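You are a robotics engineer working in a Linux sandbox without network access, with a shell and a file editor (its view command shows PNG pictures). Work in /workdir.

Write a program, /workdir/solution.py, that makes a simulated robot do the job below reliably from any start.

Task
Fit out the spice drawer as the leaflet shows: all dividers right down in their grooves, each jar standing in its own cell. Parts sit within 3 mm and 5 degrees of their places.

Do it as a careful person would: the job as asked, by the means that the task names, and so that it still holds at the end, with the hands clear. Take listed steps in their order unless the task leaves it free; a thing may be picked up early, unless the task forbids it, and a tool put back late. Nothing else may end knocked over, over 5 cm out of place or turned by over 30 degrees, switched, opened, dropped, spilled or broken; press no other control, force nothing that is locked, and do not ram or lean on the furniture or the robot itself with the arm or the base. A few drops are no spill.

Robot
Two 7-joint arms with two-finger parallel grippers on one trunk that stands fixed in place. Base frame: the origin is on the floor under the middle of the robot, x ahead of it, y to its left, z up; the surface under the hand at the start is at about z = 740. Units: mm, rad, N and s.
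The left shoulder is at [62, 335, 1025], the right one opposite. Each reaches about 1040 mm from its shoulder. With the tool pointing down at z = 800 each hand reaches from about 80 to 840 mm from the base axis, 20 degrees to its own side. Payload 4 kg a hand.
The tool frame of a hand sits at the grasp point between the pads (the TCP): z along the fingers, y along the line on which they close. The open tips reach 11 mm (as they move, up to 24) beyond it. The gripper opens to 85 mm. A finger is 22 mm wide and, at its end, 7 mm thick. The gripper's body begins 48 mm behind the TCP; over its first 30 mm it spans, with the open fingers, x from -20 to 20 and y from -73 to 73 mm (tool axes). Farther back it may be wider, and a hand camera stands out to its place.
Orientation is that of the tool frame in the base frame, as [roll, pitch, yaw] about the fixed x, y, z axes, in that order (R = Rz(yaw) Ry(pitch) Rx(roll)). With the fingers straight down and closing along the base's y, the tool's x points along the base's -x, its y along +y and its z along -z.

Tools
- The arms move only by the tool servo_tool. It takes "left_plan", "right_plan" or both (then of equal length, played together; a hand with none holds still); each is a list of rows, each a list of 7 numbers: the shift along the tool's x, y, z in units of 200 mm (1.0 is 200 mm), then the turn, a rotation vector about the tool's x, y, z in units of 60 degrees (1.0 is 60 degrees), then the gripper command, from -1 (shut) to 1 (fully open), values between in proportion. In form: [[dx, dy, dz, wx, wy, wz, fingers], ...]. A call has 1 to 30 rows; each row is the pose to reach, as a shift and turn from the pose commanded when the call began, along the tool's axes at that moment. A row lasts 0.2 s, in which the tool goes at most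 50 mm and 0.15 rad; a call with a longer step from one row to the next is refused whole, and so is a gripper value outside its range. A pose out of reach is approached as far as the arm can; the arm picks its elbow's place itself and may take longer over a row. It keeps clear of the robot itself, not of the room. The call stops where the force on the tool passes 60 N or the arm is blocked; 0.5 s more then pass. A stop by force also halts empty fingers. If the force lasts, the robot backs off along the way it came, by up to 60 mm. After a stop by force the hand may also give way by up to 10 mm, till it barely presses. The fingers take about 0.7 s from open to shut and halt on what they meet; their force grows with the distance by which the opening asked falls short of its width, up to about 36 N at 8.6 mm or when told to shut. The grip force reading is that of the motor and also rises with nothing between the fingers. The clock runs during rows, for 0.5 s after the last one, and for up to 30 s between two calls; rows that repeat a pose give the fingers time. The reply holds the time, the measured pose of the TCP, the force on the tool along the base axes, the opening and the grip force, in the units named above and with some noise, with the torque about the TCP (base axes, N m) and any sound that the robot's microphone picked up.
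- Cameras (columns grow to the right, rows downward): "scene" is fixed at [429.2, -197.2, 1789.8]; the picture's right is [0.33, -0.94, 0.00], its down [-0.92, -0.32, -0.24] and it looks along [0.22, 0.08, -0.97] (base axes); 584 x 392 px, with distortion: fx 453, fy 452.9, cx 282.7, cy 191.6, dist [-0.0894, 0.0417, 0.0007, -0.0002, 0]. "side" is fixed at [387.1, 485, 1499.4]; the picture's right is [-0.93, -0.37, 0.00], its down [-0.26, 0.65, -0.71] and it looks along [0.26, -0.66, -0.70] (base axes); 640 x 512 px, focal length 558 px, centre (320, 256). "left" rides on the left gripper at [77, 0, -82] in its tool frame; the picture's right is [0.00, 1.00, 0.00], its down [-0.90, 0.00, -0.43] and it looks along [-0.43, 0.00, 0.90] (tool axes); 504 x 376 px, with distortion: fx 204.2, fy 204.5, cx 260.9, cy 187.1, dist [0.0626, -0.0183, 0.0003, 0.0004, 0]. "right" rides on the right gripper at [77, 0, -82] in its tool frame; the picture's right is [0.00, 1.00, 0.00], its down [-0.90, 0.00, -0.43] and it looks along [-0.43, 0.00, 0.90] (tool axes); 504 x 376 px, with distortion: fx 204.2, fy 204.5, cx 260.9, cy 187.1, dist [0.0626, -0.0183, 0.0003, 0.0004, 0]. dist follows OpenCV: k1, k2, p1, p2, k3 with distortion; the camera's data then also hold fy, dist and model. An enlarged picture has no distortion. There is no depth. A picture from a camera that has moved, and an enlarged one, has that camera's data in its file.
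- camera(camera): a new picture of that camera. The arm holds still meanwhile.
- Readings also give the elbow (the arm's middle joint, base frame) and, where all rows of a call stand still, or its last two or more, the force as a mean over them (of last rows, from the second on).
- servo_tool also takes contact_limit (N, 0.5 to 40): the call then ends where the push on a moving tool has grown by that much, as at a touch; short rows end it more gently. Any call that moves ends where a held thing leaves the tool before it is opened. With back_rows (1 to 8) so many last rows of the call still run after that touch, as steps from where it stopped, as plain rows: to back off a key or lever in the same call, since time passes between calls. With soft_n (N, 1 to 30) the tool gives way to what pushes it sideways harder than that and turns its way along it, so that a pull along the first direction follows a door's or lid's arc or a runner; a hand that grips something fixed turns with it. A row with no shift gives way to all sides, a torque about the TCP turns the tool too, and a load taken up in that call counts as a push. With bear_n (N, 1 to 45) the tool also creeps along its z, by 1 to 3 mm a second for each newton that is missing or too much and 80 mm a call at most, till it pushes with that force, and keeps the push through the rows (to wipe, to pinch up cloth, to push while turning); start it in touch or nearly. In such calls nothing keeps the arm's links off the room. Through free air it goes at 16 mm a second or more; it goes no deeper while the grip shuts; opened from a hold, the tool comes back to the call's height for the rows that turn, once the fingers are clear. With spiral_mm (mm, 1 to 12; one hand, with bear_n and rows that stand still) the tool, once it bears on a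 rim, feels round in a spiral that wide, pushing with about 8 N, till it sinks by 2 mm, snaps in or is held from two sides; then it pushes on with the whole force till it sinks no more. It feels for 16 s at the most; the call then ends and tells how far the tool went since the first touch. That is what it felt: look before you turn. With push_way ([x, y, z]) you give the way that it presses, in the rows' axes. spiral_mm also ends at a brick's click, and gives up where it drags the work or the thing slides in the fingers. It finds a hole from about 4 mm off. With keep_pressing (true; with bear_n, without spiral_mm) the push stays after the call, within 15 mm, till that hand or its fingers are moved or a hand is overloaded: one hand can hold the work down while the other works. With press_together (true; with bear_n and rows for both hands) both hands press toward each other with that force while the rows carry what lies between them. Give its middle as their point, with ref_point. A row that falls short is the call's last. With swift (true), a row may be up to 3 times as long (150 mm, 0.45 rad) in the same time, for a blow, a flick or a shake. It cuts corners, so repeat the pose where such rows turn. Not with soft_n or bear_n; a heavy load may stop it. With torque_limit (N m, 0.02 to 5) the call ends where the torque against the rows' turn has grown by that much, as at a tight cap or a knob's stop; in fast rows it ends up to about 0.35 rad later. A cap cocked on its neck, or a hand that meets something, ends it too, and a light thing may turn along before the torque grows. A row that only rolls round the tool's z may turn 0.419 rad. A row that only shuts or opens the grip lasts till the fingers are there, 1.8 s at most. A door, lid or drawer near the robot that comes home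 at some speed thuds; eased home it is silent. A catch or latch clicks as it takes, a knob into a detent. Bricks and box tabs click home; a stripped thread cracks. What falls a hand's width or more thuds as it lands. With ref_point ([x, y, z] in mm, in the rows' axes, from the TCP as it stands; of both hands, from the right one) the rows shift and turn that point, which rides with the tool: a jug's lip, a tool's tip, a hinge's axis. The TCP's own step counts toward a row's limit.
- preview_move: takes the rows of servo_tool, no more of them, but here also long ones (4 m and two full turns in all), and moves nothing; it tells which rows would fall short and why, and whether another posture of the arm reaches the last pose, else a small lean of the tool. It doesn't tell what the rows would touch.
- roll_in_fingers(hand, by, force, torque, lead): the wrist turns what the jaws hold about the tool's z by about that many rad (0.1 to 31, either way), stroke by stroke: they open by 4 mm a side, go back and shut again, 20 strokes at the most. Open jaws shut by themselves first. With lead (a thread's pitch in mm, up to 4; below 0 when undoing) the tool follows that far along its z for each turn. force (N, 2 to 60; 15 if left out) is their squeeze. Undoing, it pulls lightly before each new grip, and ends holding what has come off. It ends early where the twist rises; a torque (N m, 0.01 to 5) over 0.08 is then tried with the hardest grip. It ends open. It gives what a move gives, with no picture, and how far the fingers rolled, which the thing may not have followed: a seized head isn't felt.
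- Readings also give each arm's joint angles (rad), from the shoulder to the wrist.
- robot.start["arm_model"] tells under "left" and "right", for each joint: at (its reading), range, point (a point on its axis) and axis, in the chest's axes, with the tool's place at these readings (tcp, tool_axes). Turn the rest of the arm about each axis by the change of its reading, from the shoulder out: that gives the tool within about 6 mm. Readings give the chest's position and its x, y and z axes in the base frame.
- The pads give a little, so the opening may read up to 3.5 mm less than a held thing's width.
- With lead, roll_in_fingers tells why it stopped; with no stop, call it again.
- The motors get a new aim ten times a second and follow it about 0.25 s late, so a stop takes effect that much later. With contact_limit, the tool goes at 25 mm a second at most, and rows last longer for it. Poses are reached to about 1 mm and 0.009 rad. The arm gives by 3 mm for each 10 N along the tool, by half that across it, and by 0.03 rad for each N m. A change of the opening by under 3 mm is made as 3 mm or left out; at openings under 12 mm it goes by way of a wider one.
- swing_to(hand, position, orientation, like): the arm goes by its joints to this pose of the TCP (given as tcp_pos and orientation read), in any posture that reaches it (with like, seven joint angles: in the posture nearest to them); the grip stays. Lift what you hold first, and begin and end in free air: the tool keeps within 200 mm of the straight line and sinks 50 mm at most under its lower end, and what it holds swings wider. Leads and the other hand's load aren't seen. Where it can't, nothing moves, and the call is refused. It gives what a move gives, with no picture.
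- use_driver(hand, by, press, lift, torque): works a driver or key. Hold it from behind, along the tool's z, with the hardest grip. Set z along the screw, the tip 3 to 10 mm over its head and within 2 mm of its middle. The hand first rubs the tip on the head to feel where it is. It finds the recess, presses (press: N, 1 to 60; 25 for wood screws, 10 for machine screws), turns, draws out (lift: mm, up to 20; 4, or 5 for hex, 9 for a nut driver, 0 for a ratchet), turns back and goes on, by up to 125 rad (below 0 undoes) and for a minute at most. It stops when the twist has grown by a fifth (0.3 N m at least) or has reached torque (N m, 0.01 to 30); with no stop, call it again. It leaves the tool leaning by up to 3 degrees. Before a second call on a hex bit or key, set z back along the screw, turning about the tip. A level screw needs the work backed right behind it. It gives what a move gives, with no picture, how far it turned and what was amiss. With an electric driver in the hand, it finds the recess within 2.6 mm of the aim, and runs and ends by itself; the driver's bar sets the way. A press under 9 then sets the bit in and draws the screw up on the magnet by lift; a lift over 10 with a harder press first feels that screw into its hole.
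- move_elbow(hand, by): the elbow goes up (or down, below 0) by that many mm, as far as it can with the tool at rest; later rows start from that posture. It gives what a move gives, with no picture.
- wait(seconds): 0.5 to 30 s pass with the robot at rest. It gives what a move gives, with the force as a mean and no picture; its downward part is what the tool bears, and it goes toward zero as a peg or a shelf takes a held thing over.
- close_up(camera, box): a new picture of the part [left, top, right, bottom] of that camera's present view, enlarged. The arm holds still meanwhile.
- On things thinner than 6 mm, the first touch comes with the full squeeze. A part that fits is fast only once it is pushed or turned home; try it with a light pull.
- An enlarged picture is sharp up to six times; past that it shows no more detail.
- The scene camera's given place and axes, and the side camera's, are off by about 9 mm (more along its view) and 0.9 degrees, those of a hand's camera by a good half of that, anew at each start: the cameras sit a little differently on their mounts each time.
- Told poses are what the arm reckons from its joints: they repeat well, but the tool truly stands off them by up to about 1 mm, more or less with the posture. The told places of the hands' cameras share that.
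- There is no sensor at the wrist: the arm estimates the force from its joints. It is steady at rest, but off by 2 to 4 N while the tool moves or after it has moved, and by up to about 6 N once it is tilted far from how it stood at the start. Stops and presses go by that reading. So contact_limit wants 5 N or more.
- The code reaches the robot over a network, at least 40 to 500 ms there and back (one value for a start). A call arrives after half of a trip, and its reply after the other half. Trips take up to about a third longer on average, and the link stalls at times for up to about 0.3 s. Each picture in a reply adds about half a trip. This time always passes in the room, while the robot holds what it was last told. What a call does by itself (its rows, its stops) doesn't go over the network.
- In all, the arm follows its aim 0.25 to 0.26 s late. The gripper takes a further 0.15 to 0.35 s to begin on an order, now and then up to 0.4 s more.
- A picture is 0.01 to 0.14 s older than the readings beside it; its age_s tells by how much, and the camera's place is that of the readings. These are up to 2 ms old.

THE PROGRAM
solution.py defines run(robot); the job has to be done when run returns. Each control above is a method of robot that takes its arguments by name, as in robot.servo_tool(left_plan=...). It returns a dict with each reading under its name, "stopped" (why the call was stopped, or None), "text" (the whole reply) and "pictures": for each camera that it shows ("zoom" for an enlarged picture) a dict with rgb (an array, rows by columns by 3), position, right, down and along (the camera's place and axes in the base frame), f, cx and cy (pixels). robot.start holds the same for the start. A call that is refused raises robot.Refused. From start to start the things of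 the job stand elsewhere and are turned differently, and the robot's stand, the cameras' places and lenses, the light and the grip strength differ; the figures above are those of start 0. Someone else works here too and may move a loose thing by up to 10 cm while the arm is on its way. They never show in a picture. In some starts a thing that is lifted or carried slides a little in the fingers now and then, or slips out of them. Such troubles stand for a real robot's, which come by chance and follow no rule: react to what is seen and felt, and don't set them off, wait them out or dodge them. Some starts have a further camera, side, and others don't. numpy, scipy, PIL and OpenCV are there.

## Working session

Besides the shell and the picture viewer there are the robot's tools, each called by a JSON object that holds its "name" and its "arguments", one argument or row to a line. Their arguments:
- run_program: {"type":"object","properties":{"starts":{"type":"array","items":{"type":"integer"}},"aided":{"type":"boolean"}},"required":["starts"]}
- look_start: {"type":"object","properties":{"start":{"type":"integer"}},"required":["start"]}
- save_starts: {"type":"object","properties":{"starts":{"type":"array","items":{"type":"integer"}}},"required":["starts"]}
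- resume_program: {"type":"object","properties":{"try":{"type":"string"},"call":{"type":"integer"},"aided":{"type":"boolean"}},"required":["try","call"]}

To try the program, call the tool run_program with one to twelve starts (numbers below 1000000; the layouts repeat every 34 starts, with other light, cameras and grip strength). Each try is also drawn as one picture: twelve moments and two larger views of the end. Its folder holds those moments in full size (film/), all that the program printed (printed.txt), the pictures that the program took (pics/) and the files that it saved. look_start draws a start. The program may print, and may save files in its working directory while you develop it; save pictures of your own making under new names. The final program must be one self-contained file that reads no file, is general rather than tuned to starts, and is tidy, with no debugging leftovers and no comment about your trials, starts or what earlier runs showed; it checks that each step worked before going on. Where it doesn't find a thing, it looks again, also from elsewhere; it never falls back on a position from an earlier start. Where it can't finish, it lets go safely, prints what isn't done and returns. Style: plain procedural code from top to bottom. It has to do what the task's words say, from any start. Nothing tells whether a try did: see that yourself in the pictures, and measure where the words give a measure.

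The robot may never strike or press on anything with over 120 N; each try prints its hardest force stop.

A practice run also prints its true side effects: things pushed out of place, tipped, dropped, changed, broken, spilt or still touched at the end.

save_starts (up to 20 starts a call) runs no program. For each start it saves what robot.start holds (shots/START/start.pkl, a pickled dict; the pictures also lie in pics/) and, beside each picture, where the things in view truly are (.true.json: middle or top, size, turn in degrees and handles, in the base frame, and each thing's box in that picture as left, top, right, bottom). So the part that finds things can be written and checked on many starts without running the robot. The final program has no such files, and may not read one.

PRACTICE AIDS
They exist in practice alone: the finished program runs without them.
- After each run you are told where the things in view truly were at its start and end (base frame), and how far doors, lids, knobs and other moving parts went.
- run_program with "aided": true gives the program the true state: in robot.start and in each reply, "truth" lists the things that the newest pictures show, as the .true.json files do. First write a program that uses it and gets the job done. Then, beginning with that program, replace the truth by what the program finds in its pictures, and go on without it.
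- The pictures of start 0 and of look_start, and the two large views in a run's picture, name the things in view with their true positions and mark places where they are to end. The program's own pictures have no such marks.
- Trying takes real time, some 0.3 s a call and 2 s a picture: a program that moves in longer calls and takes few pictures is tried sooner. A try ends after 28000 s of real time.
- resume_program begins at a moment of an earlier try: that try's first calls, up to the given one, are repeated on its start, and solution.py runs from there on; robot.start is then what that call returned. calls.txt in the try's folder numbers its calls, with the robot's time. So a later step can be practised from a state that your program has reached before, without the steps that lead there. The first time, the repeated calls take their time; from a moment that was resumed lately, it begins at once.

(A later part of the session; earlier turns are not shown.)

```bash
cd /workdir && cat src/c_move.py src/d_find.py
```

```text
# ---------------------------------------------------------------- moving

def told_pose(job, hand):
    pose = frame(job["now"][hand + "_tcp_pos"])
    pose[:3, :3] = Rotation.from_euler("xyz", job["now"][hand + "_orientation"]).as_matrix()
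    return pose


def width_of(job, hand):
    return job["now"][hand + "_gripper_width"]


def play(job, hand, poses, **options):
    """One call of servo_tool through these poses. Returns why it stopped, or None."""
    rows = []
    for pose in poses:
        step = inverse(job["aim"][hand]) @ pose
        row = [*step[:3, 3] / 200, *turn_of(step) / (np.pi / 3), 2 * job["jaws"][hand] / OPEN - 1]
        rows.append([float(value) for value in row])
    job["now"] = job["robot"].servo_tool(**{hand + "_plan": rows}, **options)
    distance, angle = gap_between(told_pose(job, hand), poses[-1])
    astray = distance > 20 or angle > 0.1 or "out of reach" in job["now"]["text"]
    stopped = job["now"]["stopped"] or ("the arm fell short" if astray else None)
    job["aim"][hand] = told_pose(job, hand) if stopped else poses[-1]
    dbg_move(job, hand, poses, options)  #DBG
    return stopped


def try_move(job, hand, *targets, step=35.0, **options):
    """Moves straight from target to target, `step` mm a row. Returns why it stopped early, or None."""
    poses = [job["aim"][hand]]
    for target in targets:
        start = poses[-1]
        distance, angle = gap_between(start, target)
        turn, count = turn_of(inverse(start) @ target), int(max(distance / step, angle / 0.12)) + 1
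        for share in np.arange(1, count + 1) / count:
            poses.append(frame(share * (target[:3, 3] - start[:3, 3])) @ start @ frame(turn=share * turn))
    for first in range(1, len(poses), 28):
        stopped = play(job, hand, poses[first:first + 28], **options)
        if stopped:
            return stopped
    return None


def move(job, hand, *targets, **options):
    stopped = try_move(job, hand, *targets, **options)
    if stopped:
        raise Setback(f"the {hand} hand did not get through its move ({stopped})")


def set_jaws(job, hand, opening):
    job["jaws"][hand] = opening
    play(job, hand, [job["aim"][hand]] * 3)


def settle(job, hand, target, points=((0, 0, 0),)):
    """Goes to a pose close by, in free air, and takes out what the arm misses it by at these points of the tool."""
    for _ in range(4):
        move(job, hand, target, step=10)
        if (np.abs(apply(inverse(target) @ told_pose(job, hand), points) - points) < (1.3, 0.7, 1.8)).all():
            break
        job["aim"][hand] = told_pose(job, hand)


def wrist_distance(hand, pose):
    return np.linalg.norm(pose[..., :3, 3] - WRIST_TO_TCP * pose[..., :3, 2] - SHOULDER[hand], axis=-1)


def reachable(hand, pose, lift=0.0):
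    return abs(yaw_of(pose)) < MAX_HEADING and wrist_distance(hand, raised(pose, lift)) < WRIST_REACH


def within_reach(hand, pose):
    """The pose, drawn level toward the shoulder as far as the arm needs."""
    for _ in range(100):
        if wrist_distance(hand, pose) <= WRIST_REACH:
            break
        way = (SHOULDER[hand] - pose[:3, 3] + WRIST_TO_TCP * pose[:3, 2]) * (1, 1, 0)
        pose = frame(4 * way / np.linalg.norm(way)) @ pose
    return pose


def travel(job, hand, target, hanging=25.0):
    """Goes up, over and down to the target, with what hangs below the TCP clear of the kit.

    The heading never passes the robot's own side, where the last wrist joint has its stop.
    """
    start = job["aim"][hand]
    first, last = angles_of(start), angles_of(target)
    if abs(first[0]) > 2.4:
        first[0] = -SIDE[hand] * np.sign(job["now"][hand + "_joint angles"][6]) * np.pi + wrap(first[0] - np.pi)
    low, high = (np.maximum(pose[:3, 3], (-np.inf, -np.inf, CLEAR_Z + hanging)) for pose in (start, target))
    count = 2 + int(np.abs(last - first).max() / 0.5 + np.linalg.norm(high - low) / 200)
    path = [within_reach(hand, hand_pose(low + share * (high - low), *(first + share * (last - first))))
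            for share in np.linspace(0, 1, count)]
    move(job, hand, *path, target)


def go_empty(job, hand, target):
    distance, angle = gap_between(job["aim"][hand], target)
    if distance > 25 or angle > 0.1:
        job["jaws"][hand] = OPEN
        travel(job, hand, target)


def park(job, hand):
    """Takes a hand out to its own side, out of the other's way and of the scene camera's view."""
    go_empty(job, hand, hand_pose((400, SIDE[hand] * 620, 1050), SIDE[hand] * 0.3, 0.1))


def viewing_pose(hand, point, heading, lean, distance, dip=0.3):
    """A pose in which the hand's camera has the point `dip` rad from the tool's z toward the fingers."""
    pose = hand_pose((0, 0, 0), heading, lean)
    target = apply(pose, np.array([77 - distance * np.sin(dip), 0, -82 + distance * np.cos(dip)]))
    return within_reach(hand, frame(point - target) @ pose)


def watch(job, hand):
    """Stands a hand off at its own side, from where its camera looks slantwise at what is held over the drawer."""
    heading = -SIDE[hand] + np.clip(wrap(yaw_of(job["drawer"]), np.pi / 2), -0.15, 0.15)
    go_empty(job, hand, viewing_pose(hand, apply(job["drawer"], (0, 0, WALL_TOP + 20)), heading, 0.85, 560, 0.0))


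# ---------------------------------------------------------------- finding things

def look(job, camera, around=None, radius=0.0):
    """A new view from a camera, enlarged to what lies within `radius` mm of the point `around` if that is given."""
    if around is None:
        reply = job["robot"].camera(camera=camera)
    else:
        lens = job["lens"][camera]
        carrier = told_pose(job, camera) if camera in HANDS else np.eye(4)
        lens = {**lens, "pose": carrier @ lens["pose"] @ job["mount"][camera]}
        size = np.array(lens["inside"].shape[::-1])
        half = size * min(0.5, radius * lens["f"][0] / np.linalg.norm(around - lens["pose"][:3, 3]) / size[0])
        middle = np.clip(project(lens, around), half, size - half)
        reply = job["robot"].close_up(camera=camera, box=[int(value) for value in (*middle - half, *middle + half)])
    picture = reply["pictures"][camera if around is None else "zoom"]
    dbg_pic(job, camera, picture, reply)  #DBG
    hands = [part for hand in HANDS for part in gripper_boxes(told_pose(job, hand), width_of(job, hand))]
    return make_view(picture, job["mount"][camera], hands)


def colour_of(view, points, boxes=()):
    points = points[in_sight(view, points, boxes)]
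    return np.median(colours_at(view, project(view, points)[None])[0], 0) if len(points) > 2 else None


def hue_of(colour):
    red, green, blue = np.log(np.array(colour) + 2.0)
    return np.array([red - green, blue - green, 0.4 * np.log(max(colour) + 2.0)])


def kind_by_colour(view, kind, pose):
    """Which of the kinds of this shape the top of a part looks like, if any."""
    spots = (product((-9, 0, 9), (-9, 0, 9), [0]) if kind in JARS
             else product((-100, -65, -54, -44, -10, 0, 10, 44, 54, 65, 100), [0], [0]))
    colour = colour_of(view, apply(pose, list(spots)))
    if colour is None:
        return None
    gaps = {name: np.linalg.norm(hue_of(colour) - hue_of(usual)) for name, usual in COLOURS.items()
            if name == "long" or (name in JARS) == (kind in JARS)}
    return min(gaps, key=gaps.get)


def has_white_front(view, drawer):
    front, back = (colour_of(view, apply(drawer, [(x, y, z) for x in range(-108, 109, 18)]))
                   for y, z in ((PANEL_BACK - 9, PANEL_TOP), (HALF_V + WALL / 2, WALL_TOP)))
    return front is None or back is None or hue_of(front)[1] > hue_of(back)[1] + 0.08


def see_drawer(job, view, slack=(10, 10, 2, 0.005, 0.005, 0.05), boxes=()):
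    """The drawer's pose in a view, or None: first where it was last, then around there, then anywhere."""
    model, last = drawer_model(job["fitted"]), job["drawer"]
    pose, share = (None, 0.0) if last is None else fit_pose([view], model, last, slack, boxes)
    sweeps = [] if last is None else [(last @ grid(spread(30, 5), spread(30, 5), 0, 0, 0, spread(0.06, 0.03)), 6)]
    sweeps += [(grid(np.arange(400, 900, 12), spread(400, 12), MAT_Z, 0, 0, spread(np.pi, 0.087)), 12)]
    for poses, step in sweeps:
        if share < 0.8:
            found = search([view], model, poses, np.array([0.7, 0.7, 0.3, 0, 0, 0.004]) * step, step)
            fits = [fit_pose([view], model, guess, slack, boxes) for guess in found]
            pose, share = max([(pose, share)] + [fit for fit in fits if has_white_front(view, fit[0])],
                              key=lambda fit: fit[1])
    dbg_drawer(job, pose, share)  #DBG
    return pose if share > 0.6 else None


def align_to_drawer(job, view, boxes=()):
    """Corrects a distant view's camera pose so that it has the drawer where that is known to be."""
    seen = see_drawer(job, view, (15, 15, 15, 0.01, 0.01, 0.05), boxes)
    if seen is None or gap_between(seen, job["drawer"])[0] > 60:
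        return False
    view["pose"] = job["drawer"] @ inverse(seen) @ view["pose"]
    return True


def level(drawer):
    x, y, rim = apply(drawer, (0, 0, WALL_TOP))
    return upright(x, y, np.clip(rim - WALL_TOP, MAT_Z - 2.5, MAT_Z + 2.5), yaw_of(drawer))


def over_drawer(job):
    return apply(job["drawer"], (0, 0, WALL_TOP))


def find_drawer(job):
    """Finds the drawer roughly with the scene camera or, failing that, from above with either hand."""
    for camera in ("scene", *HANDS):
        for hand in HANDS:
            park(job, hand)
        if camera in HANDS:
            go_empty(job, camera, viewing_pose(camera, np.array([650, 0, MAT_Z]), 0, 0.5, 420))
        seen = see_drawer(job, look(job, camera), (15, 15, 15, 0.01, 0.01, 0.05))
        if seen is not None:
            job["drawer"] = level(seen)
            return
    raise Setback("the drawer is not to be seen")


def measure_drawer(job, hand):
    """Takes the drawer's pose from close above it. Returns the view."""
    go_empty(job, hand, viewing_pose(hand, over_drawer(job), 0, 0.4, 240))
    view = look(job, hand)
    seen = see_drawer(job, view)
    if seen is None:
        raise Setback("the drawer is not where it was")
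    job["drawer"] = level(seen)
    return view


def calibrate(job, hand):
    """Finds how a hand's camera sits on its mount, from several views of the drawer."""
    views, poses, model = [], [], drawer_model(job["fitted"])
    park(job, OTHER[hand])
    for heading, lean, distance in ((0, 25, 260), (80, 5, 190), (-10, 0, 190), (-100, 15, 200), (-60, 40, 200)):
        heading, lean = np.radians([SIDE[hand] * heading, lean])
        go_empty(job, hand, viewing_pose(hand, over_drawer(job), heading, lean, distance))
        view = look(job, hand)
        seen = see_drawer(job, view, (15, 15, 6, 0.012, 0.012, 0.05))
        if seen is not None:
            views.append(view)
            poses.append(seen)
            job["drawer"] = level(seen)
    if len(views) < 4:
        raise Setback(f"the {hand} camera does not see the drawer well")
    mount, drawer, miss = solve_mount(views, poses, model, job["drawer"])
    dbg("mount", hand, six(mount), six(drawer), miss)  #DBG
    if miss > 1.0:
        raise Setback(f"the views of the {hand} camera do not agree")
    job["mount"][hand], job["drawer"] = mount, level(drawer)
    job["calibrated"].add(hand)


def things_about(job, but=None):
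    """All known parts as (kind, pose), without the loose one at `but`."""
    return ([(kind, job["drawer"] @ place) for kind, place in job["fitted"]]
            + [(kind, pose) for kind, pose in job["loose"] if pose is not but])


def missing_kinds(job):
    kinds = [kind for kind in KINDS for _ in places_of(kind)]
    for kind, _ in things_about(job):
        kinds.remove(kind)
    return kinds


def body_points(kind, pose):
    """Points well inside a part."""
    if kind in JARS:
        return apply(pose, [(0, 0, z) for z in range(-75, -10, 15)])
    return apply(pose, list(product(np.linspace(-0.45, 0.45, 19) * LENGTH[kind], [0], (-10, -28, -46))))


def note_standing(job, view, middle):
    """Adds the parts that a view shows standing on the mat, around `middle`, to the loose ones."""
    hidden = drawer_boxes(job["drawer"])
    for shape in ("long", "short", JARS[0]):
        if not any(kind == shape or kind in JARS and shape in JARS for kind in missing_kinds(job)):
            continue
        model, top = model_of(shape), MAT_Z + height_of(shape)
        step, turns = (5, 0) if shape in JARS else (7, spread(np.pi / 2, 0.052))
        poses = grid(middle[0] + spread(200, step), middle[1] + spread(200, step), top, 0, 0, turns)
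        outside = np.abs(apply(inverse(job["drawer"]), poses[:, :3, 3])[:, :2]) > (HALF_U + 20, HALF_V + 20)
        found = search([view], model, poses[outside.any(1)], np.array([8, 4, 0, 0, 0, 0.03]), step, keep=30)
        fits = [fit_pose([view], model, pose, (6, 4, 3, 0.03, 0.002, 0.03), hidden) for pose in found]
        for pose, share in sorted(fits, key=lambda fit: -fit[1]):
            kind = kind_by_colour(view, shape, pose)
            shown = in_sight(view, apply(pose, model["edges"][:, 0]), hidden).mean()
            free = clearance(body_points(shape, pose), things_about(job), job["drawer"]) > 7
            if (kind == shape or kind in JARS) and kind in missing_kinds(job) and share > 0.5 and shown > 0.6 and free:
                job["loose"].append((kind, upright(*pose[:2, 3], top, yaw_of(pose))))
                dbg_part(job, "found", kind, pose, share)  #DBG


def survey(job):
    """Finds the loose parts: with the scene camera, then, while some are missing, from above with the hands."""
    job["loose"] = []
    for hand in HANDS:
        park(job, hand)
    view = look(job, "scene", over_drawer(job), 400)
    if align_to_drawer(job, view):
        job["mount"]["scene"] = inverse(view["told"]) @ view["pose"]
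    sides = {hand: over_drawer(job) + (0, SIDE[hand] * 290, -40) for hand in HANDS}
    for hand in HANDS:
        if missing_kinds(job):
            note_standing(job, look(job, "scene", sides[hand], 330), sides[hand])
    for hand in HANDS:
        if missing_kinds(job):
            go_empty(job, hand, viewing_pose(hand, sides[hand], 0, 0.4, 300))
            note_standing(job, look(job, hand), sides[hand])
            park(job, hand)


def look_closely(job, hand, part):
    """Measures a loose part, and those that stand by it, with the hand's camera. Returns the part's new pose."""
    view, hidden, found = look(job, hand), drawer_boxes(job["drawer"]), None
    for index, (kind, pose) in enumerate(job["loose"]):
        if pose is part or kind in JARS and gap_between(pose, part)[0] < 130:
            model = model_of(kind)
            guesses = search([view], model, pose @ grid(spread(9, 3), spread(9, 3), 0, 0, 0, spread(0.03, 0.015)),
                             np.array([3, 2, 0, 0, 0, 0.01]), 3, keep=4)
            boxes = hidden + [part_box(*other) for other in things_about(job, pose) if other[0] not in JARS]
            seen, share = best_fit([view], model, guesses, (4, 4, 0.7, 0.003, 0.003, 0.02), boxes)
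            dbg_part(job, "close" if pose is part else "  by", kind, seen, share)  #DBG
            if share > 0.5 and kind_by_colour(view, kind, seen) == kind:
                job["loose"][index] = kind, at_height(seen, pose[2, 3])
                found = job["loose"][index][1] if pose is part else found
    if found is None:
        raise Setback("a part is not where it was")
    return found


def measure_held(job, hand):
    """Measures the drawer, and how the part sits in the fingers over it, with the cameras of both hands."""
    (kind, held), tool = job["held"], told_pose(job, hand)
    own, hidden = look(job, hand), [part_box(kind, tool @ held)]
    drawer = see_drawer(job, own, boxes=hidden)
    if drawer is None:
        raise Setback("the drawer is not where it was")
    job["drawer"] = level(drawer)
    watch(job, OTHER[hand])
    slantwise = look(job, OTHER[hand], (over_drawer(job) + middle_of(kind, tool @ held)) / 2, 250)
    if not align_to_drawer(job, slantwise, hidden):
        raise Setback("the other hand does not see the drawer")
    views, model = [own, slantwise], model_of(kind)
    hidden = drawer_boxes(job["drawer"]) + [part_box(*thing) for thing in things_about(job)]
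    pads = frame(apply(inverse(held), (0, 0, 10)))
    slips = pads @ grid(spread(12, 4), 0, np.arange(-24, 9, 4), 0, spread(0.6, 0.035), 0) @ inverse(pads)
    guesses = search(views, model, tool @ held @ slips, np.array([3, 0.5, 3, 0, 0.02, 0.004]), 4, keep=6)
    slack = (3, 1, 3, 0.003, 0.03, 0.008)
    kept, moved = fit_pose(views, model, tool @ held, slack, hidden), best_fit(views, model, guesses, slack, hidden)
    pose, share = moved if moved[1] > kept[1] + 0.03 else kept
    dbg_held(job, hand, kind, tool @ held, pose, kept[1], moved[1])  #DBG
    if share < 0.45:
        raise Setback("it is not clear how the part sits in the fingers")
    job["held"] = kind, inverse(tool) @ pose
    return pose
```

```bash
cd /workdir && cat src/e_plan.py src/g_job.py dev/run2.py dev/dbg.py
```

```text
# ---------------------------------------------------------------- planning

@lru_cache
def grips_on(kind):
    """Ways to hold a part from above, the best first, each as its cost and the tool's pose in the part's frame."""
    offsets = {"long": {0: 0, -54: 9, 54: 9, -27: 7, 27: 7, -76: 18, 76: 18},
               "short": {27: 0, -27: 2, -81: 18, 81: 18}}.get(kind, {0: 0})
    sinks = {19: 0, 13: 5} if kind in JARS else {24: 0, 16: 5, 11: 14}
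    leans = {10: 9, 15: 4, 20: 0, 25: 3, 30: 8, 35: 15, 40: 23, 45: 33}
    grips = []
    for lean, sink, offset in product(leans, sinks, offsets):
        angle = np.radians(lean)
        tips = hand_pose((offset + sink * np.tan(angle) / 2, 0, -sink), 0, angle)
        grips.append((leans[lean] + sinks[sink] + offsets[offset],
                      tips @ frame((0, 0, -tip_depth(width_across(kind))))))
    return sorted(grips, key=lambda grip: grip[0])


def turns_of(kind):
    """The turns about its upright that leave a part's shape as it is."""
    return grid(0, 0, 0, 0, 0, np.radians(np.arange(0, 360, 15 if kind in JARS else 180)))


def best_turn(hand, kind, grip, poses, parts, drawer, opened_by):
    """The cost and the one of a part's equal poses in which a grip suits the hand best, or None."""
    tools = poses @ grip
    points = np.concatenate([gripper_points(width_across(kind) + more) for more in (0, opened_by)])
    lift = max(CLEAR_Z + height_of(kind) - poses[0, 2, 3], 20)
    costs = 0.02 * wrist_distance(hand, tools) + np.abs(yaw_of(tools))
    best = None
    for index in np.argsort(costs):
        if reachable(hand, tools[index], lift) and (best is None or costs[index] < best[0]):
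            room = clearance(apply(tools[index], points), parts, drawer)
            cost = costs[index] + 4 * max(0, 5.5 - room)
            if room > 1.5 and (best is None or cost < best[0]):
                best = cost, poses[index]
    return best


def plan_fit(job, kind, part, place, hands=HANDS):
    """The easiest way to take a part to its place, or None."""
    drawer, others, best = job["drawer"], things_about(job, part), None
    starts, seats = part @ turns_of(kind), drawer @ place @ turns_of(kind)
    for (cost, grip), hand in product(grips_on(kind), hands):
        across = SIDE[hand] * (part - drawer)[1, 3] < -60
        cost += 12 * across
        if best is None or cost + 20 < best["cost"]:
            put = best_turn(hand, kind, grip, seats, others, drawer, 8)
            pick = put and best_turn(hand, kind, grip, starts, others, drawer, PICK_PLAY)
            if pick and (best is None or cost + put[0] + pick[0] < best["cost"]):
                best = {"cost": cost + put[0] + pick[0], "hand": hand, "across": across, "kind": kind, "grip": grip,
                        "part": part, "pick": pick[1], "goal": inverse(drawer) @ put[1]}
    return best


def plan_step(job, kind, place):
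    """The easiest way to fill a place with any loose part of its kind, or None."""
    plans = [plan_fit(job, kind, part, place) for name, part in job["loose"] if name == kind]
    return min(filter(None, plans), key=lambda plan: plan["cost"], default=None)


def steps_left(job):
    """The places that are still empty, in the leaflet's order."""
    return [(kind, place) for kind in KINDS for place in places_of(kind)
            if not any(name == kind and np.allclose(seat, place) for name, seat in job["fitted"])]


def cost_of_rest(job):
    """The cost of the hardest step that is left, and much more for each step that can't be done."""
    job, costs, hopeless = {**job, "fitted": list(job["fitted"])}, [0], 0
    for kind, place in steps_left(job):
        plan = plan_step(job, kind, place)
        hopeless += plan is None
        if plan:
            costs.append(plan["cost"])
            job["loose"] = [(name, pose) for name, pose in job["loose"] if pose is not plan["part"]]
            job["fitted"].append((kind, place))
    return max(costs) + 100 * hopeless


def drawer_outline(drawer):
    along = np.linspace(-1, 1, 13)
    points = [*product(along * (HALF_U + WALL), [HALF_V + WALL]), *product((-HALF_U - WALL, HALF_U + WALL), along * HALF_V),
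              *product(along * PANEL_HALF, (PANEL_BACK, PANEL_FRONT)), (0, PANEL_FRONT - 22)]
    return apply(drawer, [(x, y, 45) for x, y in points])


def plan_drawer(job):
    """Where the drawer should stand for the rest of the job: as it is, or nearer the robot and between the racks."""
    cost, best = cost_of_rest(job), job["drawer"]
    for distance in range(0, 136, 15):
        if cost < 50 + 0.1 * distance:
            break
        stands = [frame((-distance, aside, 0)) @ job["drawer"] for aside in (0, -10, 10, -20, 20, -30, 30)]
        stand = max(stands, key=lambda pose: min(clearance(drawer_outline(pose), job["loose"]), 32))
        if gap_between(stand, job["drawer"])[0] > 12 and stand[0, 3] > job["home"][0, 3] - 140:
            trial = cost_of_rest({**job, "drawer": stand}) + 6 + 0.1 * distance
            if trial < cost:
                cost, best = trial, stand
    return best


# ---------------------------------------------------------------- the drawer

def plan_push(job, way):
    """The hand, its pose and its opening with which two fingers against a wall slide the drawer along `way`."""
    sides = [job["drawer"] @ upright(0, 0, WALL_TOP - 15, quarter * np.pi / 2) for quarter in range(4)]
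    ahead = int(np.argmax([side[:3, 0] @ way for side in sides]))
    behind = (ahead + 2) % 4
    inner, opening = (HALF_V, OPEN) if ahead % 2 else (HALF_U, 52.0)
    outer = -PANEL_FRONT if behind == 3 else inner + WALL
    options = []
    for hand, face, lean, flip in product(HANDS, (inner, -outer), (0, 0.15, 0.3), (0, np.pi)):
        pose = sides[ahead] @ hand_pose((face - 11 - 15 * lean - PUSH_GAP, 0, 0), flip, lean)
        pose = pose @ frame((0, 0, -tip_depth(opening)))
        ends = pose, frame(way) @ pose
        room = min(clearance(apply(pose, gripper_points(opening)), things_about(job), job["drawer"]),
                   clearance(apply(ends[1], gripper_points(opening)), job["loose"]))
        if room > 3 and all(reachable(hand, end, 40) for end in ends):
            options.append((wrist_distance(hand, pose) + 400 * lean + 100 * (face < 0), hand, pose, opening))
    if not options:
        raise Setback("no hand can slide the drawer")
    return min(options, key=lambda option: option[0])[1:] + (sides[ahead][:3, 0],)


def slide_drawer(job, stand, tolerance):
    """Slides the drawer over the mat to within `tolerance` of a stand."""
    for _ in range(5):
        way = (stand - job["drawer"])[:3, 3] * (1, 1, 0)
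        if np.linalg.norm(way) < tolerance:
            return
        hand, pose, opening, ahead = plan_push(job, way)
        along = way @ ahead * ahead
        aside = (way - along) * min(1, 0.3 * np.linalg.norm(along) / (np.linalg.norm(way - along) + 1e-6))
        park(job, OTHER[hand])
        before = job["drawer"]
        measure_drawer(job, hand)
        if gap_between(before, job["drawer"])[0] < 4:
            go_empty(job, hand, raised(pose, 40))
            set_jaws(job, hand, opening)
            if not try_move(job, hand, pose, step=10, contact_limit=10):
                touching = frame((PUSH_GAP + 1) * ahead) @ pose
                try_move(job, hand, touching, frame(along + aside) @ touching, step=5, contact_limit=30)
                move(job, hand, frame(-5 * ahead) @ told_pose(job, hand))
                job["drawer"] = frame((told_pose(job, hand) - pose)[:3, 3] * (1, 1, 0)) @ job["drawer"]
            move(job, hand, within_reach(hand, raised(job["aim"][hand], 60)), step=15)
            measure_drawer(job, hand)
    raise Setback("the drawer does not slide to where it should")


# ---------------------------------------------------------------- fitting a part

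def is_holding(job, hand):
    return job["held"] is not None and -3.6 < width_of(job, hand) - width_across(job["held"][0]) < 3


def pick_up(job, plan, place):
    """Takes a loose part and lifts it clear. Returns the plan as it is after a close look at the part."""
    hand, kind = plan["hand"], plan["kind"]
    (park if plan["across"] else watch)(job, OTHER[hand])
    go_empty(job, hand, within_reach(hand, raised(plan["pick"] @ plan["grip"], 110)))
    plan = plan_fit(job, kind, look_closely(job, hand, plan["part"]), place, [hand])
    if plan is None:
        raise Setback("there is no room to take the part")
    tool = plan["pick"] @ plan["grip"]
    dbg_plan(job, plan)  #DBG
    go_empty(job, hand, within_reach(hand, raised(tool, 110)))
    set_jaws(job, hand, width_across(kind) + PICK_PLAY)
    settle(job, hand, raised(tool, 45))
    part = look_closely(job, hand, plan["part"])
    if gap_between(part, plan["part"])[0] > 4:
        raise Setback("the part has moved")
    tool = frame(tool[:3, 1] * ((part - plan["part"])[:3, 3] @ tool[:3, 1])) @ tool
    move(job, hand, tool, step=10, contact_limit=10)
    set_jaws(job, hand, 0)
    shift = (inverse(told_pose(job, hand)) @ tool)[:3, 3] * (1, 0, 1)
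    job["held"], job["holder"], job["taken_from"] = (kind, frame(shift) @ inverse(plan["grip"])), hand, plan["pick"]
    if not is_holding(job, hand):
        raise Setback("the fingers have missed the part")
    job["loose"] = [(name, pose) for name, pose in job["loose"] if pose is not part]
    move(job, hand, raised(tool, 25), step=12)
    return plan


def seat_for(job, hand, goal):
    """The hand's pose at which the part, as it now sits in the fingers, is home."""
    kind, held = job["held"]
    seat = job["drawer"] @ goal @ inverse(held)
    room = clearance(apply(seat, gripper_points(width_across(kind))), things_about(job), job["drawer"])
    if room < -1 or abs(yaw_of(seat)) > MAX_HEADING + 0.5 or wrist_distance(hand, raised(seat, ENTRY)) > WRIST_REACH + 12:
        raise Setback("the part cannot be put in as it is held")
    return seat


def line_up(job, hand, goal):
    """Brings the held part exactly over its place, just above the drawer's rim."""
    kind, was_close = job["held"][0], False
    ends = [(end * LENGTH.get(kind, 0) / 2, 0, -height_of(kind)) for end in (-1, 1)]
    for _ in range(6):
        pose = measure_held(job, hand)
        seat = seat_for(job, hand, goal)
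        miss = np.abs(apply(inverse(job["drawer"] @ goal) @ pose, ends) - ends)
        job["aim"][hand] = told_pose(job, hand)
        if miss[:, :2].max() > 8:
            high = raised(seat, CLEAR_Z - MAT_Z - FLOOR)
            move(job, hand, raised(job["aim"][hand], max(0, CLEAR_Z - apply(pose, ends)[:, 2].min())), high, step=20)
            was_close = False
            continue
        settle(job, hand, raised(seat, ENTRY + 7), apply(job["held"][1], ends))
        if was_close:
            return
        was_close = True
    raise Setback("the part does not come to rest over its place")


def press_home(job, hand, seat):
    """Pushes the held part down until it bears. Returns whether it is then home."""
    for aside in (0, 0, 1, -1):
        across = frame(aside * seat[:3, 1])
        try_move(job, hand, across @ raised(seat, -9), step=5, contact_limit=13)
        short_by = (told_pose(job, hand) - seat)[2, 3]
        dbg("  pressed", short_by)  #DBG
        if short_by < 1.8 or not is_holding(job, hand):
            break
    return short_by < 2.5 and is_holding(job, hand)


def put_in(job, hand, goal):
    """Lowers the held part into its place, checking that it has entered before it is pushed on."""
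    kind = job["held"][0]
    for _ in range(4):
        line_up(job, hand, goal)
        try_move(job, hand, raised(job["aim"][hand], -19 if kind in LENGTH else -27), step=2.5, contact_limit=20)
        pose = measure_held(job, hand)
        offset = inverse(job["drawer"] @ goal) @ pose
        dbg("  mouth", six(offset))  #DBG
        if offset[2, 3] < ENTRY - 4 and np.linalg.norm(offset[:2, 3]) < 4 and offset[2, 2] > np.cos(0.035):
            job["aim"][hand] = told_pose(job, hand)
            seat = seat_for(job, hand, goal)
            if press_home(job, hand, seat):
                return
        rise = job["drawer"][2, 3] + FLOOR + ENTRY + 25 - (told_pose(job, hand) @ job["held"][1])[2, 3] + height_of(kind)
        move(job, hand, raised(told_pose(job, hand), rise), step=10)
    raise Setback("the part does not go home")


def let_go(job, hand):
    """Opens the jaws a little and draws them up off the part."""
    move(job, hand, raised(told_pose(job, hand), 0.5))
    set_jaws(job, hand, width_of(job, hand) + 9)
    job["held"] = None
    move(job, hand, raised(job["aim"][hand], 40), step=15)


def misfit(job, views, kind, place):
    """How far a part is from its place in these views, in mm at its worst end; infinite if it doesn't show there."""
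    model, want = model_of(kind), job["drawer"] @ place
    model["edges"] = model["edges"][model["edges"][:, 0, 2] > (-25 if kind in JARS else -1)]
    hidden = drawer_boxes(job["drawer"]) + [part_box(name, job["drawer"] @ seat) for name, seat in job["fitted"]
                                            if not np.allclose(seat, place)]
    slack = (2, 2, 3, 0.003, 0.003, 0.003) if kind in JARS else (0.5, 0.5, 3, 0.003, 0.02, 0.003)
    pose, share = fit_pose(views, model, want, slack, hidden)
    ends = [(end * LENGTH.get(kind, 0) / 2, 0, 0) for end in (-1, 1)]
    off = np.abs(apply(inverse(want) @ pose, ends) - ends).max()
    dbg("  misfit", kind, six(inverse(want) @ pose), share, kind_by_colour(views[0], kind, pose))  #DBG
    return off if share > 0.5 and kind_by_colour(views[0], kind, pose) == kind else np.inf


def drawer_views(job, hand):
    """Two views of the drawer and what is in it: from above by this hand, and slantwise by the other."""
    watch(job, OTHER[hand])
    views = [measure_drawer(job, hand), look(job, OTHER[hand], over_drawer(job), 230)]
    if not align_to_drawer(job, views[1]):
        raise Setback("the other hand does not see the drawer")
    return views


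def fit_part(job, kind, place):
    """Fills one place with a loose part of its kind."""
    plan = plan_step(job, kind, place)
    if plan is None:
        raise Setback(f"no {kind} part can be taken to its place")
    job["tag"] = "pick " + kind  #DBG
    plan = pick_up(job, plan, place)
    hand = plan["hand"]
    seat = seat_for(job, hand, plan["goal"])
    hanging = (seat - job["drawer"] @ place)[2, 3] + height_of(kind)
    job["tag"] = "held " + kind  #DBG
    travel(job, hand, at_height(seat, CLEAR_Z + hanging), hanging)
    put_in(job, hand, plan["goal"])
    let_go(job, hand)
    job["tag"] = "after " + kind  #DBG
    if misfit(job, drawer_views(job, hand), kind, place) > 3:
        raise Setback(f"the {kind} part does not sit in its place")
    job["fitted"].append((kind, place))
    dbg_seated(job, kind, place)  #DBG


def new_job(robot):
    job = {"robot": robot, "now": robot.start, "jaws": dict.fromkeys(HANDS, OPEN), "drawer": None, "home": None,
           "mount": dict.fromkeys((*HANDS, "scene"), np.eye(4)), "calibrated": set(), "fitted": [], "loose": [],
           "held": None, "lens": {camera: make_view(robot.start["pictures"][camera]) for camera in (*HANDS, "scene")}}
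    job["aim"] = {hand: told_pose(job, hand) for hand in HANDS}
    for hand in HANDS:
        job["lens"][hand]["pose"] = inverse(job["aim"][hand]) @ job["lens"][hand]["pose"]
    return job

def run(robot):
    job = new_job(robot)
    job["truth"] = robot.start.get("truth")
    try:
        job["tag"] = "find"; find_drawer(job)
        job["tag"] = "calib"
        for hand in HANDS: calibrate(job, hand)
        job["home"] = job["drawer"]
        job["tag"] = "survey"; survey(job)
        dbg("missing", missing_kinds(job))
        job["tag"] = "slide"; stand = plan_drawer(job); dbg("STAND", (stand - job["drawer"])[:2, 3]); slide_drawer(job, stand, 8)
        setbacks = 0
        while steps_left(job):
            try:
                fit_part(job, *steps_left(job)[0])
            except Setback as e:
                print("SETBACK", job["now"]["time"], e); setbacks += 1
                if job["held"] or setbacks > 3 or "sit in" in str(e): raise
                hand = min(HANDS, key=lambda h: job["aim"][h][2, 3]); move(job, hand, within_reach(hand, raised(job["aim"][hand], 60)))
                find_drawer(job); measure_drawer(job, "left"); survey(job)
        job["tag"] = "back"
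        if gap_between(job["home"], job["drawer"])[0] > 35: slide_drawer(job, job["home"], 25)
        for hand in HANDS: park(job, hand)
        print("DONE")
    except Setback as e:
        print("TROUBLE", e)
        if not (job["held"] and is_holding(job, job["holder"])):
            job["held"] = None; job["tag"] = "drop"
            for hand in sorted(HANDS, key=lambda h: job["aim"][h][2, 3]): try_move(job, hand, within_reach(hand, raised(job["aim"][hand], 60))); park(job, hand)
            look(job, "scene", over_drawer(job), 500)
        print([t for t in job["truth"] or [] if t["tilt"]])
    finally:
        dbg_dump(); print(" " * 3000)

import pickle
LOG, SEEN = [], {}
def dbg(*a):
    print(*[np.round(x, 2).tolist() if isinstance(x, (np.ndarray, float, np.floating)) else x for x in a])
def six(p):
    return np.r_[p[:3, 3], np.degrees(turn_of(p))]
def dbg_move(job, hand, poses, options):
    r = job["now"]; p = told_pose(job, hand); e = inverse(poses[-1]) @ p
    extra = {k: v for k, v in r.items() if k not in job["robot"].start and "joints allow" not in k and "mean force" not in k and "stopped" not in k and k not in ("pictures", "truth")}
    dbg("   mv", hand[0], r["time"], np.round(p[:3, 3], 1), "hlc", np.round(np.degrees(angles_of(p))).astype(int), "err", np.round(p[:3, 3] - poses[-1][:3, 3], 1), np.round(turn_of(e) * 1000).astype(int), "F", r[hand + "_contact_force"], "w", r[hand + "_gripper_width"], options.get("contact_limit", ""), (r["stopped"] or "")[:70], str(extra or "")[:200])
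    if "truth" in r: job["truth"] = r["truth"]; dbg_track(job)
def dbg_pic(job, camera, picture, reply):
    if "truth" in reply: job["truth"] = reply["truth"]; dbg_track(job)
    LOG.append(dict(camera=camera, pic=picture, time=job["now"]["time"], tag=job.get("tag"), truth=reply.get("truth"), mount=job["mount"].get(camera), tool={h: told_pose(job, h) for h in HANDS}, width={h: width_of(job, h) for h in HANDS}, drawer=job.get("drawer"), fitted=list(job["fitted"]), loose=list(job["loose"]), held=job.get("held"), holder=job.get("holder")))
    print("   pic", len(LOG) - 1, camera, job.get("tag"))
def dbg_dump():
    pickle.dump(LOG, open("log.pkl", "wb"))
def true_near(job, kind, c):
    ts = [t for t in job.get("truth") or [] if t["name"].startswith(kind)]
    return min(ts, key=lambda t: np.linalg.norm(t["centre"] - c), default=None)
def true_err(job, kind, pose):
    t = true_near(job, kind, middle_of(kind, pose))
    if t is None: return ""
    return "true " + str(np.round((t["centre"] - middle_of(kind, pose)) @ pose[:3, :3], 1).tolist()) + f" tilt {t['tilt']}"
def dbg_drawer(job, pose, share):
    if pose is None: return dbg("  drawer none")
    t = [t for t in job.get("truth") or [] if t["name"] == "spice drawer"]
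    err = six(inverse(upright(*t[0]["centre"][:2], MAT_Z, np.radians(t[0]["yaw"])) @ frame((0, 20, 0))) @ pose) if t else ""
    dbg("  drawer", share, "vs last", np.round(six(inverse(job["drawer"]) @ pose), 1) if job["drawer"] is not None else "", "vs true", np.round(err, 1) if t else "")
def dbg_part(job, what, kind, pose, share):
    dbg(" ", what, kind, np.round(six(pose), 1), share, true_err(job, kind, pose))
def dbg_held(job, hand, kind, was, pose, kept, moved):
    dbg("  held", kind, "change", np.round(six(inverse(was) @ pose), 1), kept, moved, true_err(job, kind, pose))
def dbg_plan(job, plan):
    dbg("==", plan["kind"], plan["hand"], "cost", plan["cost"], "tips", np.round(apply(plan["grip"], (0, 0, tip_depth(width_across(plan["kind"]))))), "lean", round(np.degrees(angles_of(plan["grip"])[1])))
def dbg_seated(job, kind, place):
    dbg("SEATED", kind, job["now"]["time"], true_err(job, kind, job["drawer"] @ place))
def dbg_track(job):
    held = job.get("held")
    for t in job["truth"]:
        c = np.array(t["centre"], float)
        if held and t["name"].startswith(held[0]):
            want = told_pose(job, job["holder"]) @ held[1] @ frame((0, 0, -height_of(held[0]) / 2))
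            if np.linalg.norm(want[:3, 3] - c) < 30:
                d = apply(inverse(want), c); tilt = np.degrees(np.arccos(min(1, want[2, 2])))
                if np.linalg.norm(d) > 3.5 or abs(t["tilt"] - tilt) > 2: dbg("   !INHAND", t["name"], np.round(d, 1), "tilt", t["tilt"])
                SEEN.setdefault(t["name"], []).append(c)
                continue
        old = SEEN.setdefault(t["name"], [])
        if not any(np.linalg.norm(o - c) < 3.5 for o in old):
            if old and (("divider" not in t["name"]) or len(old) >= (3 if "long" in t["name"] else 4)): dbg("   !CHANGED", t["name"], t["centre"], "yaw", t["yaw"], "tilt", t["tilt"], t["foot_top_z"], "from", min(old, key=lambda o: np.linalg.norm(o - c)))
            old.append(c)
```

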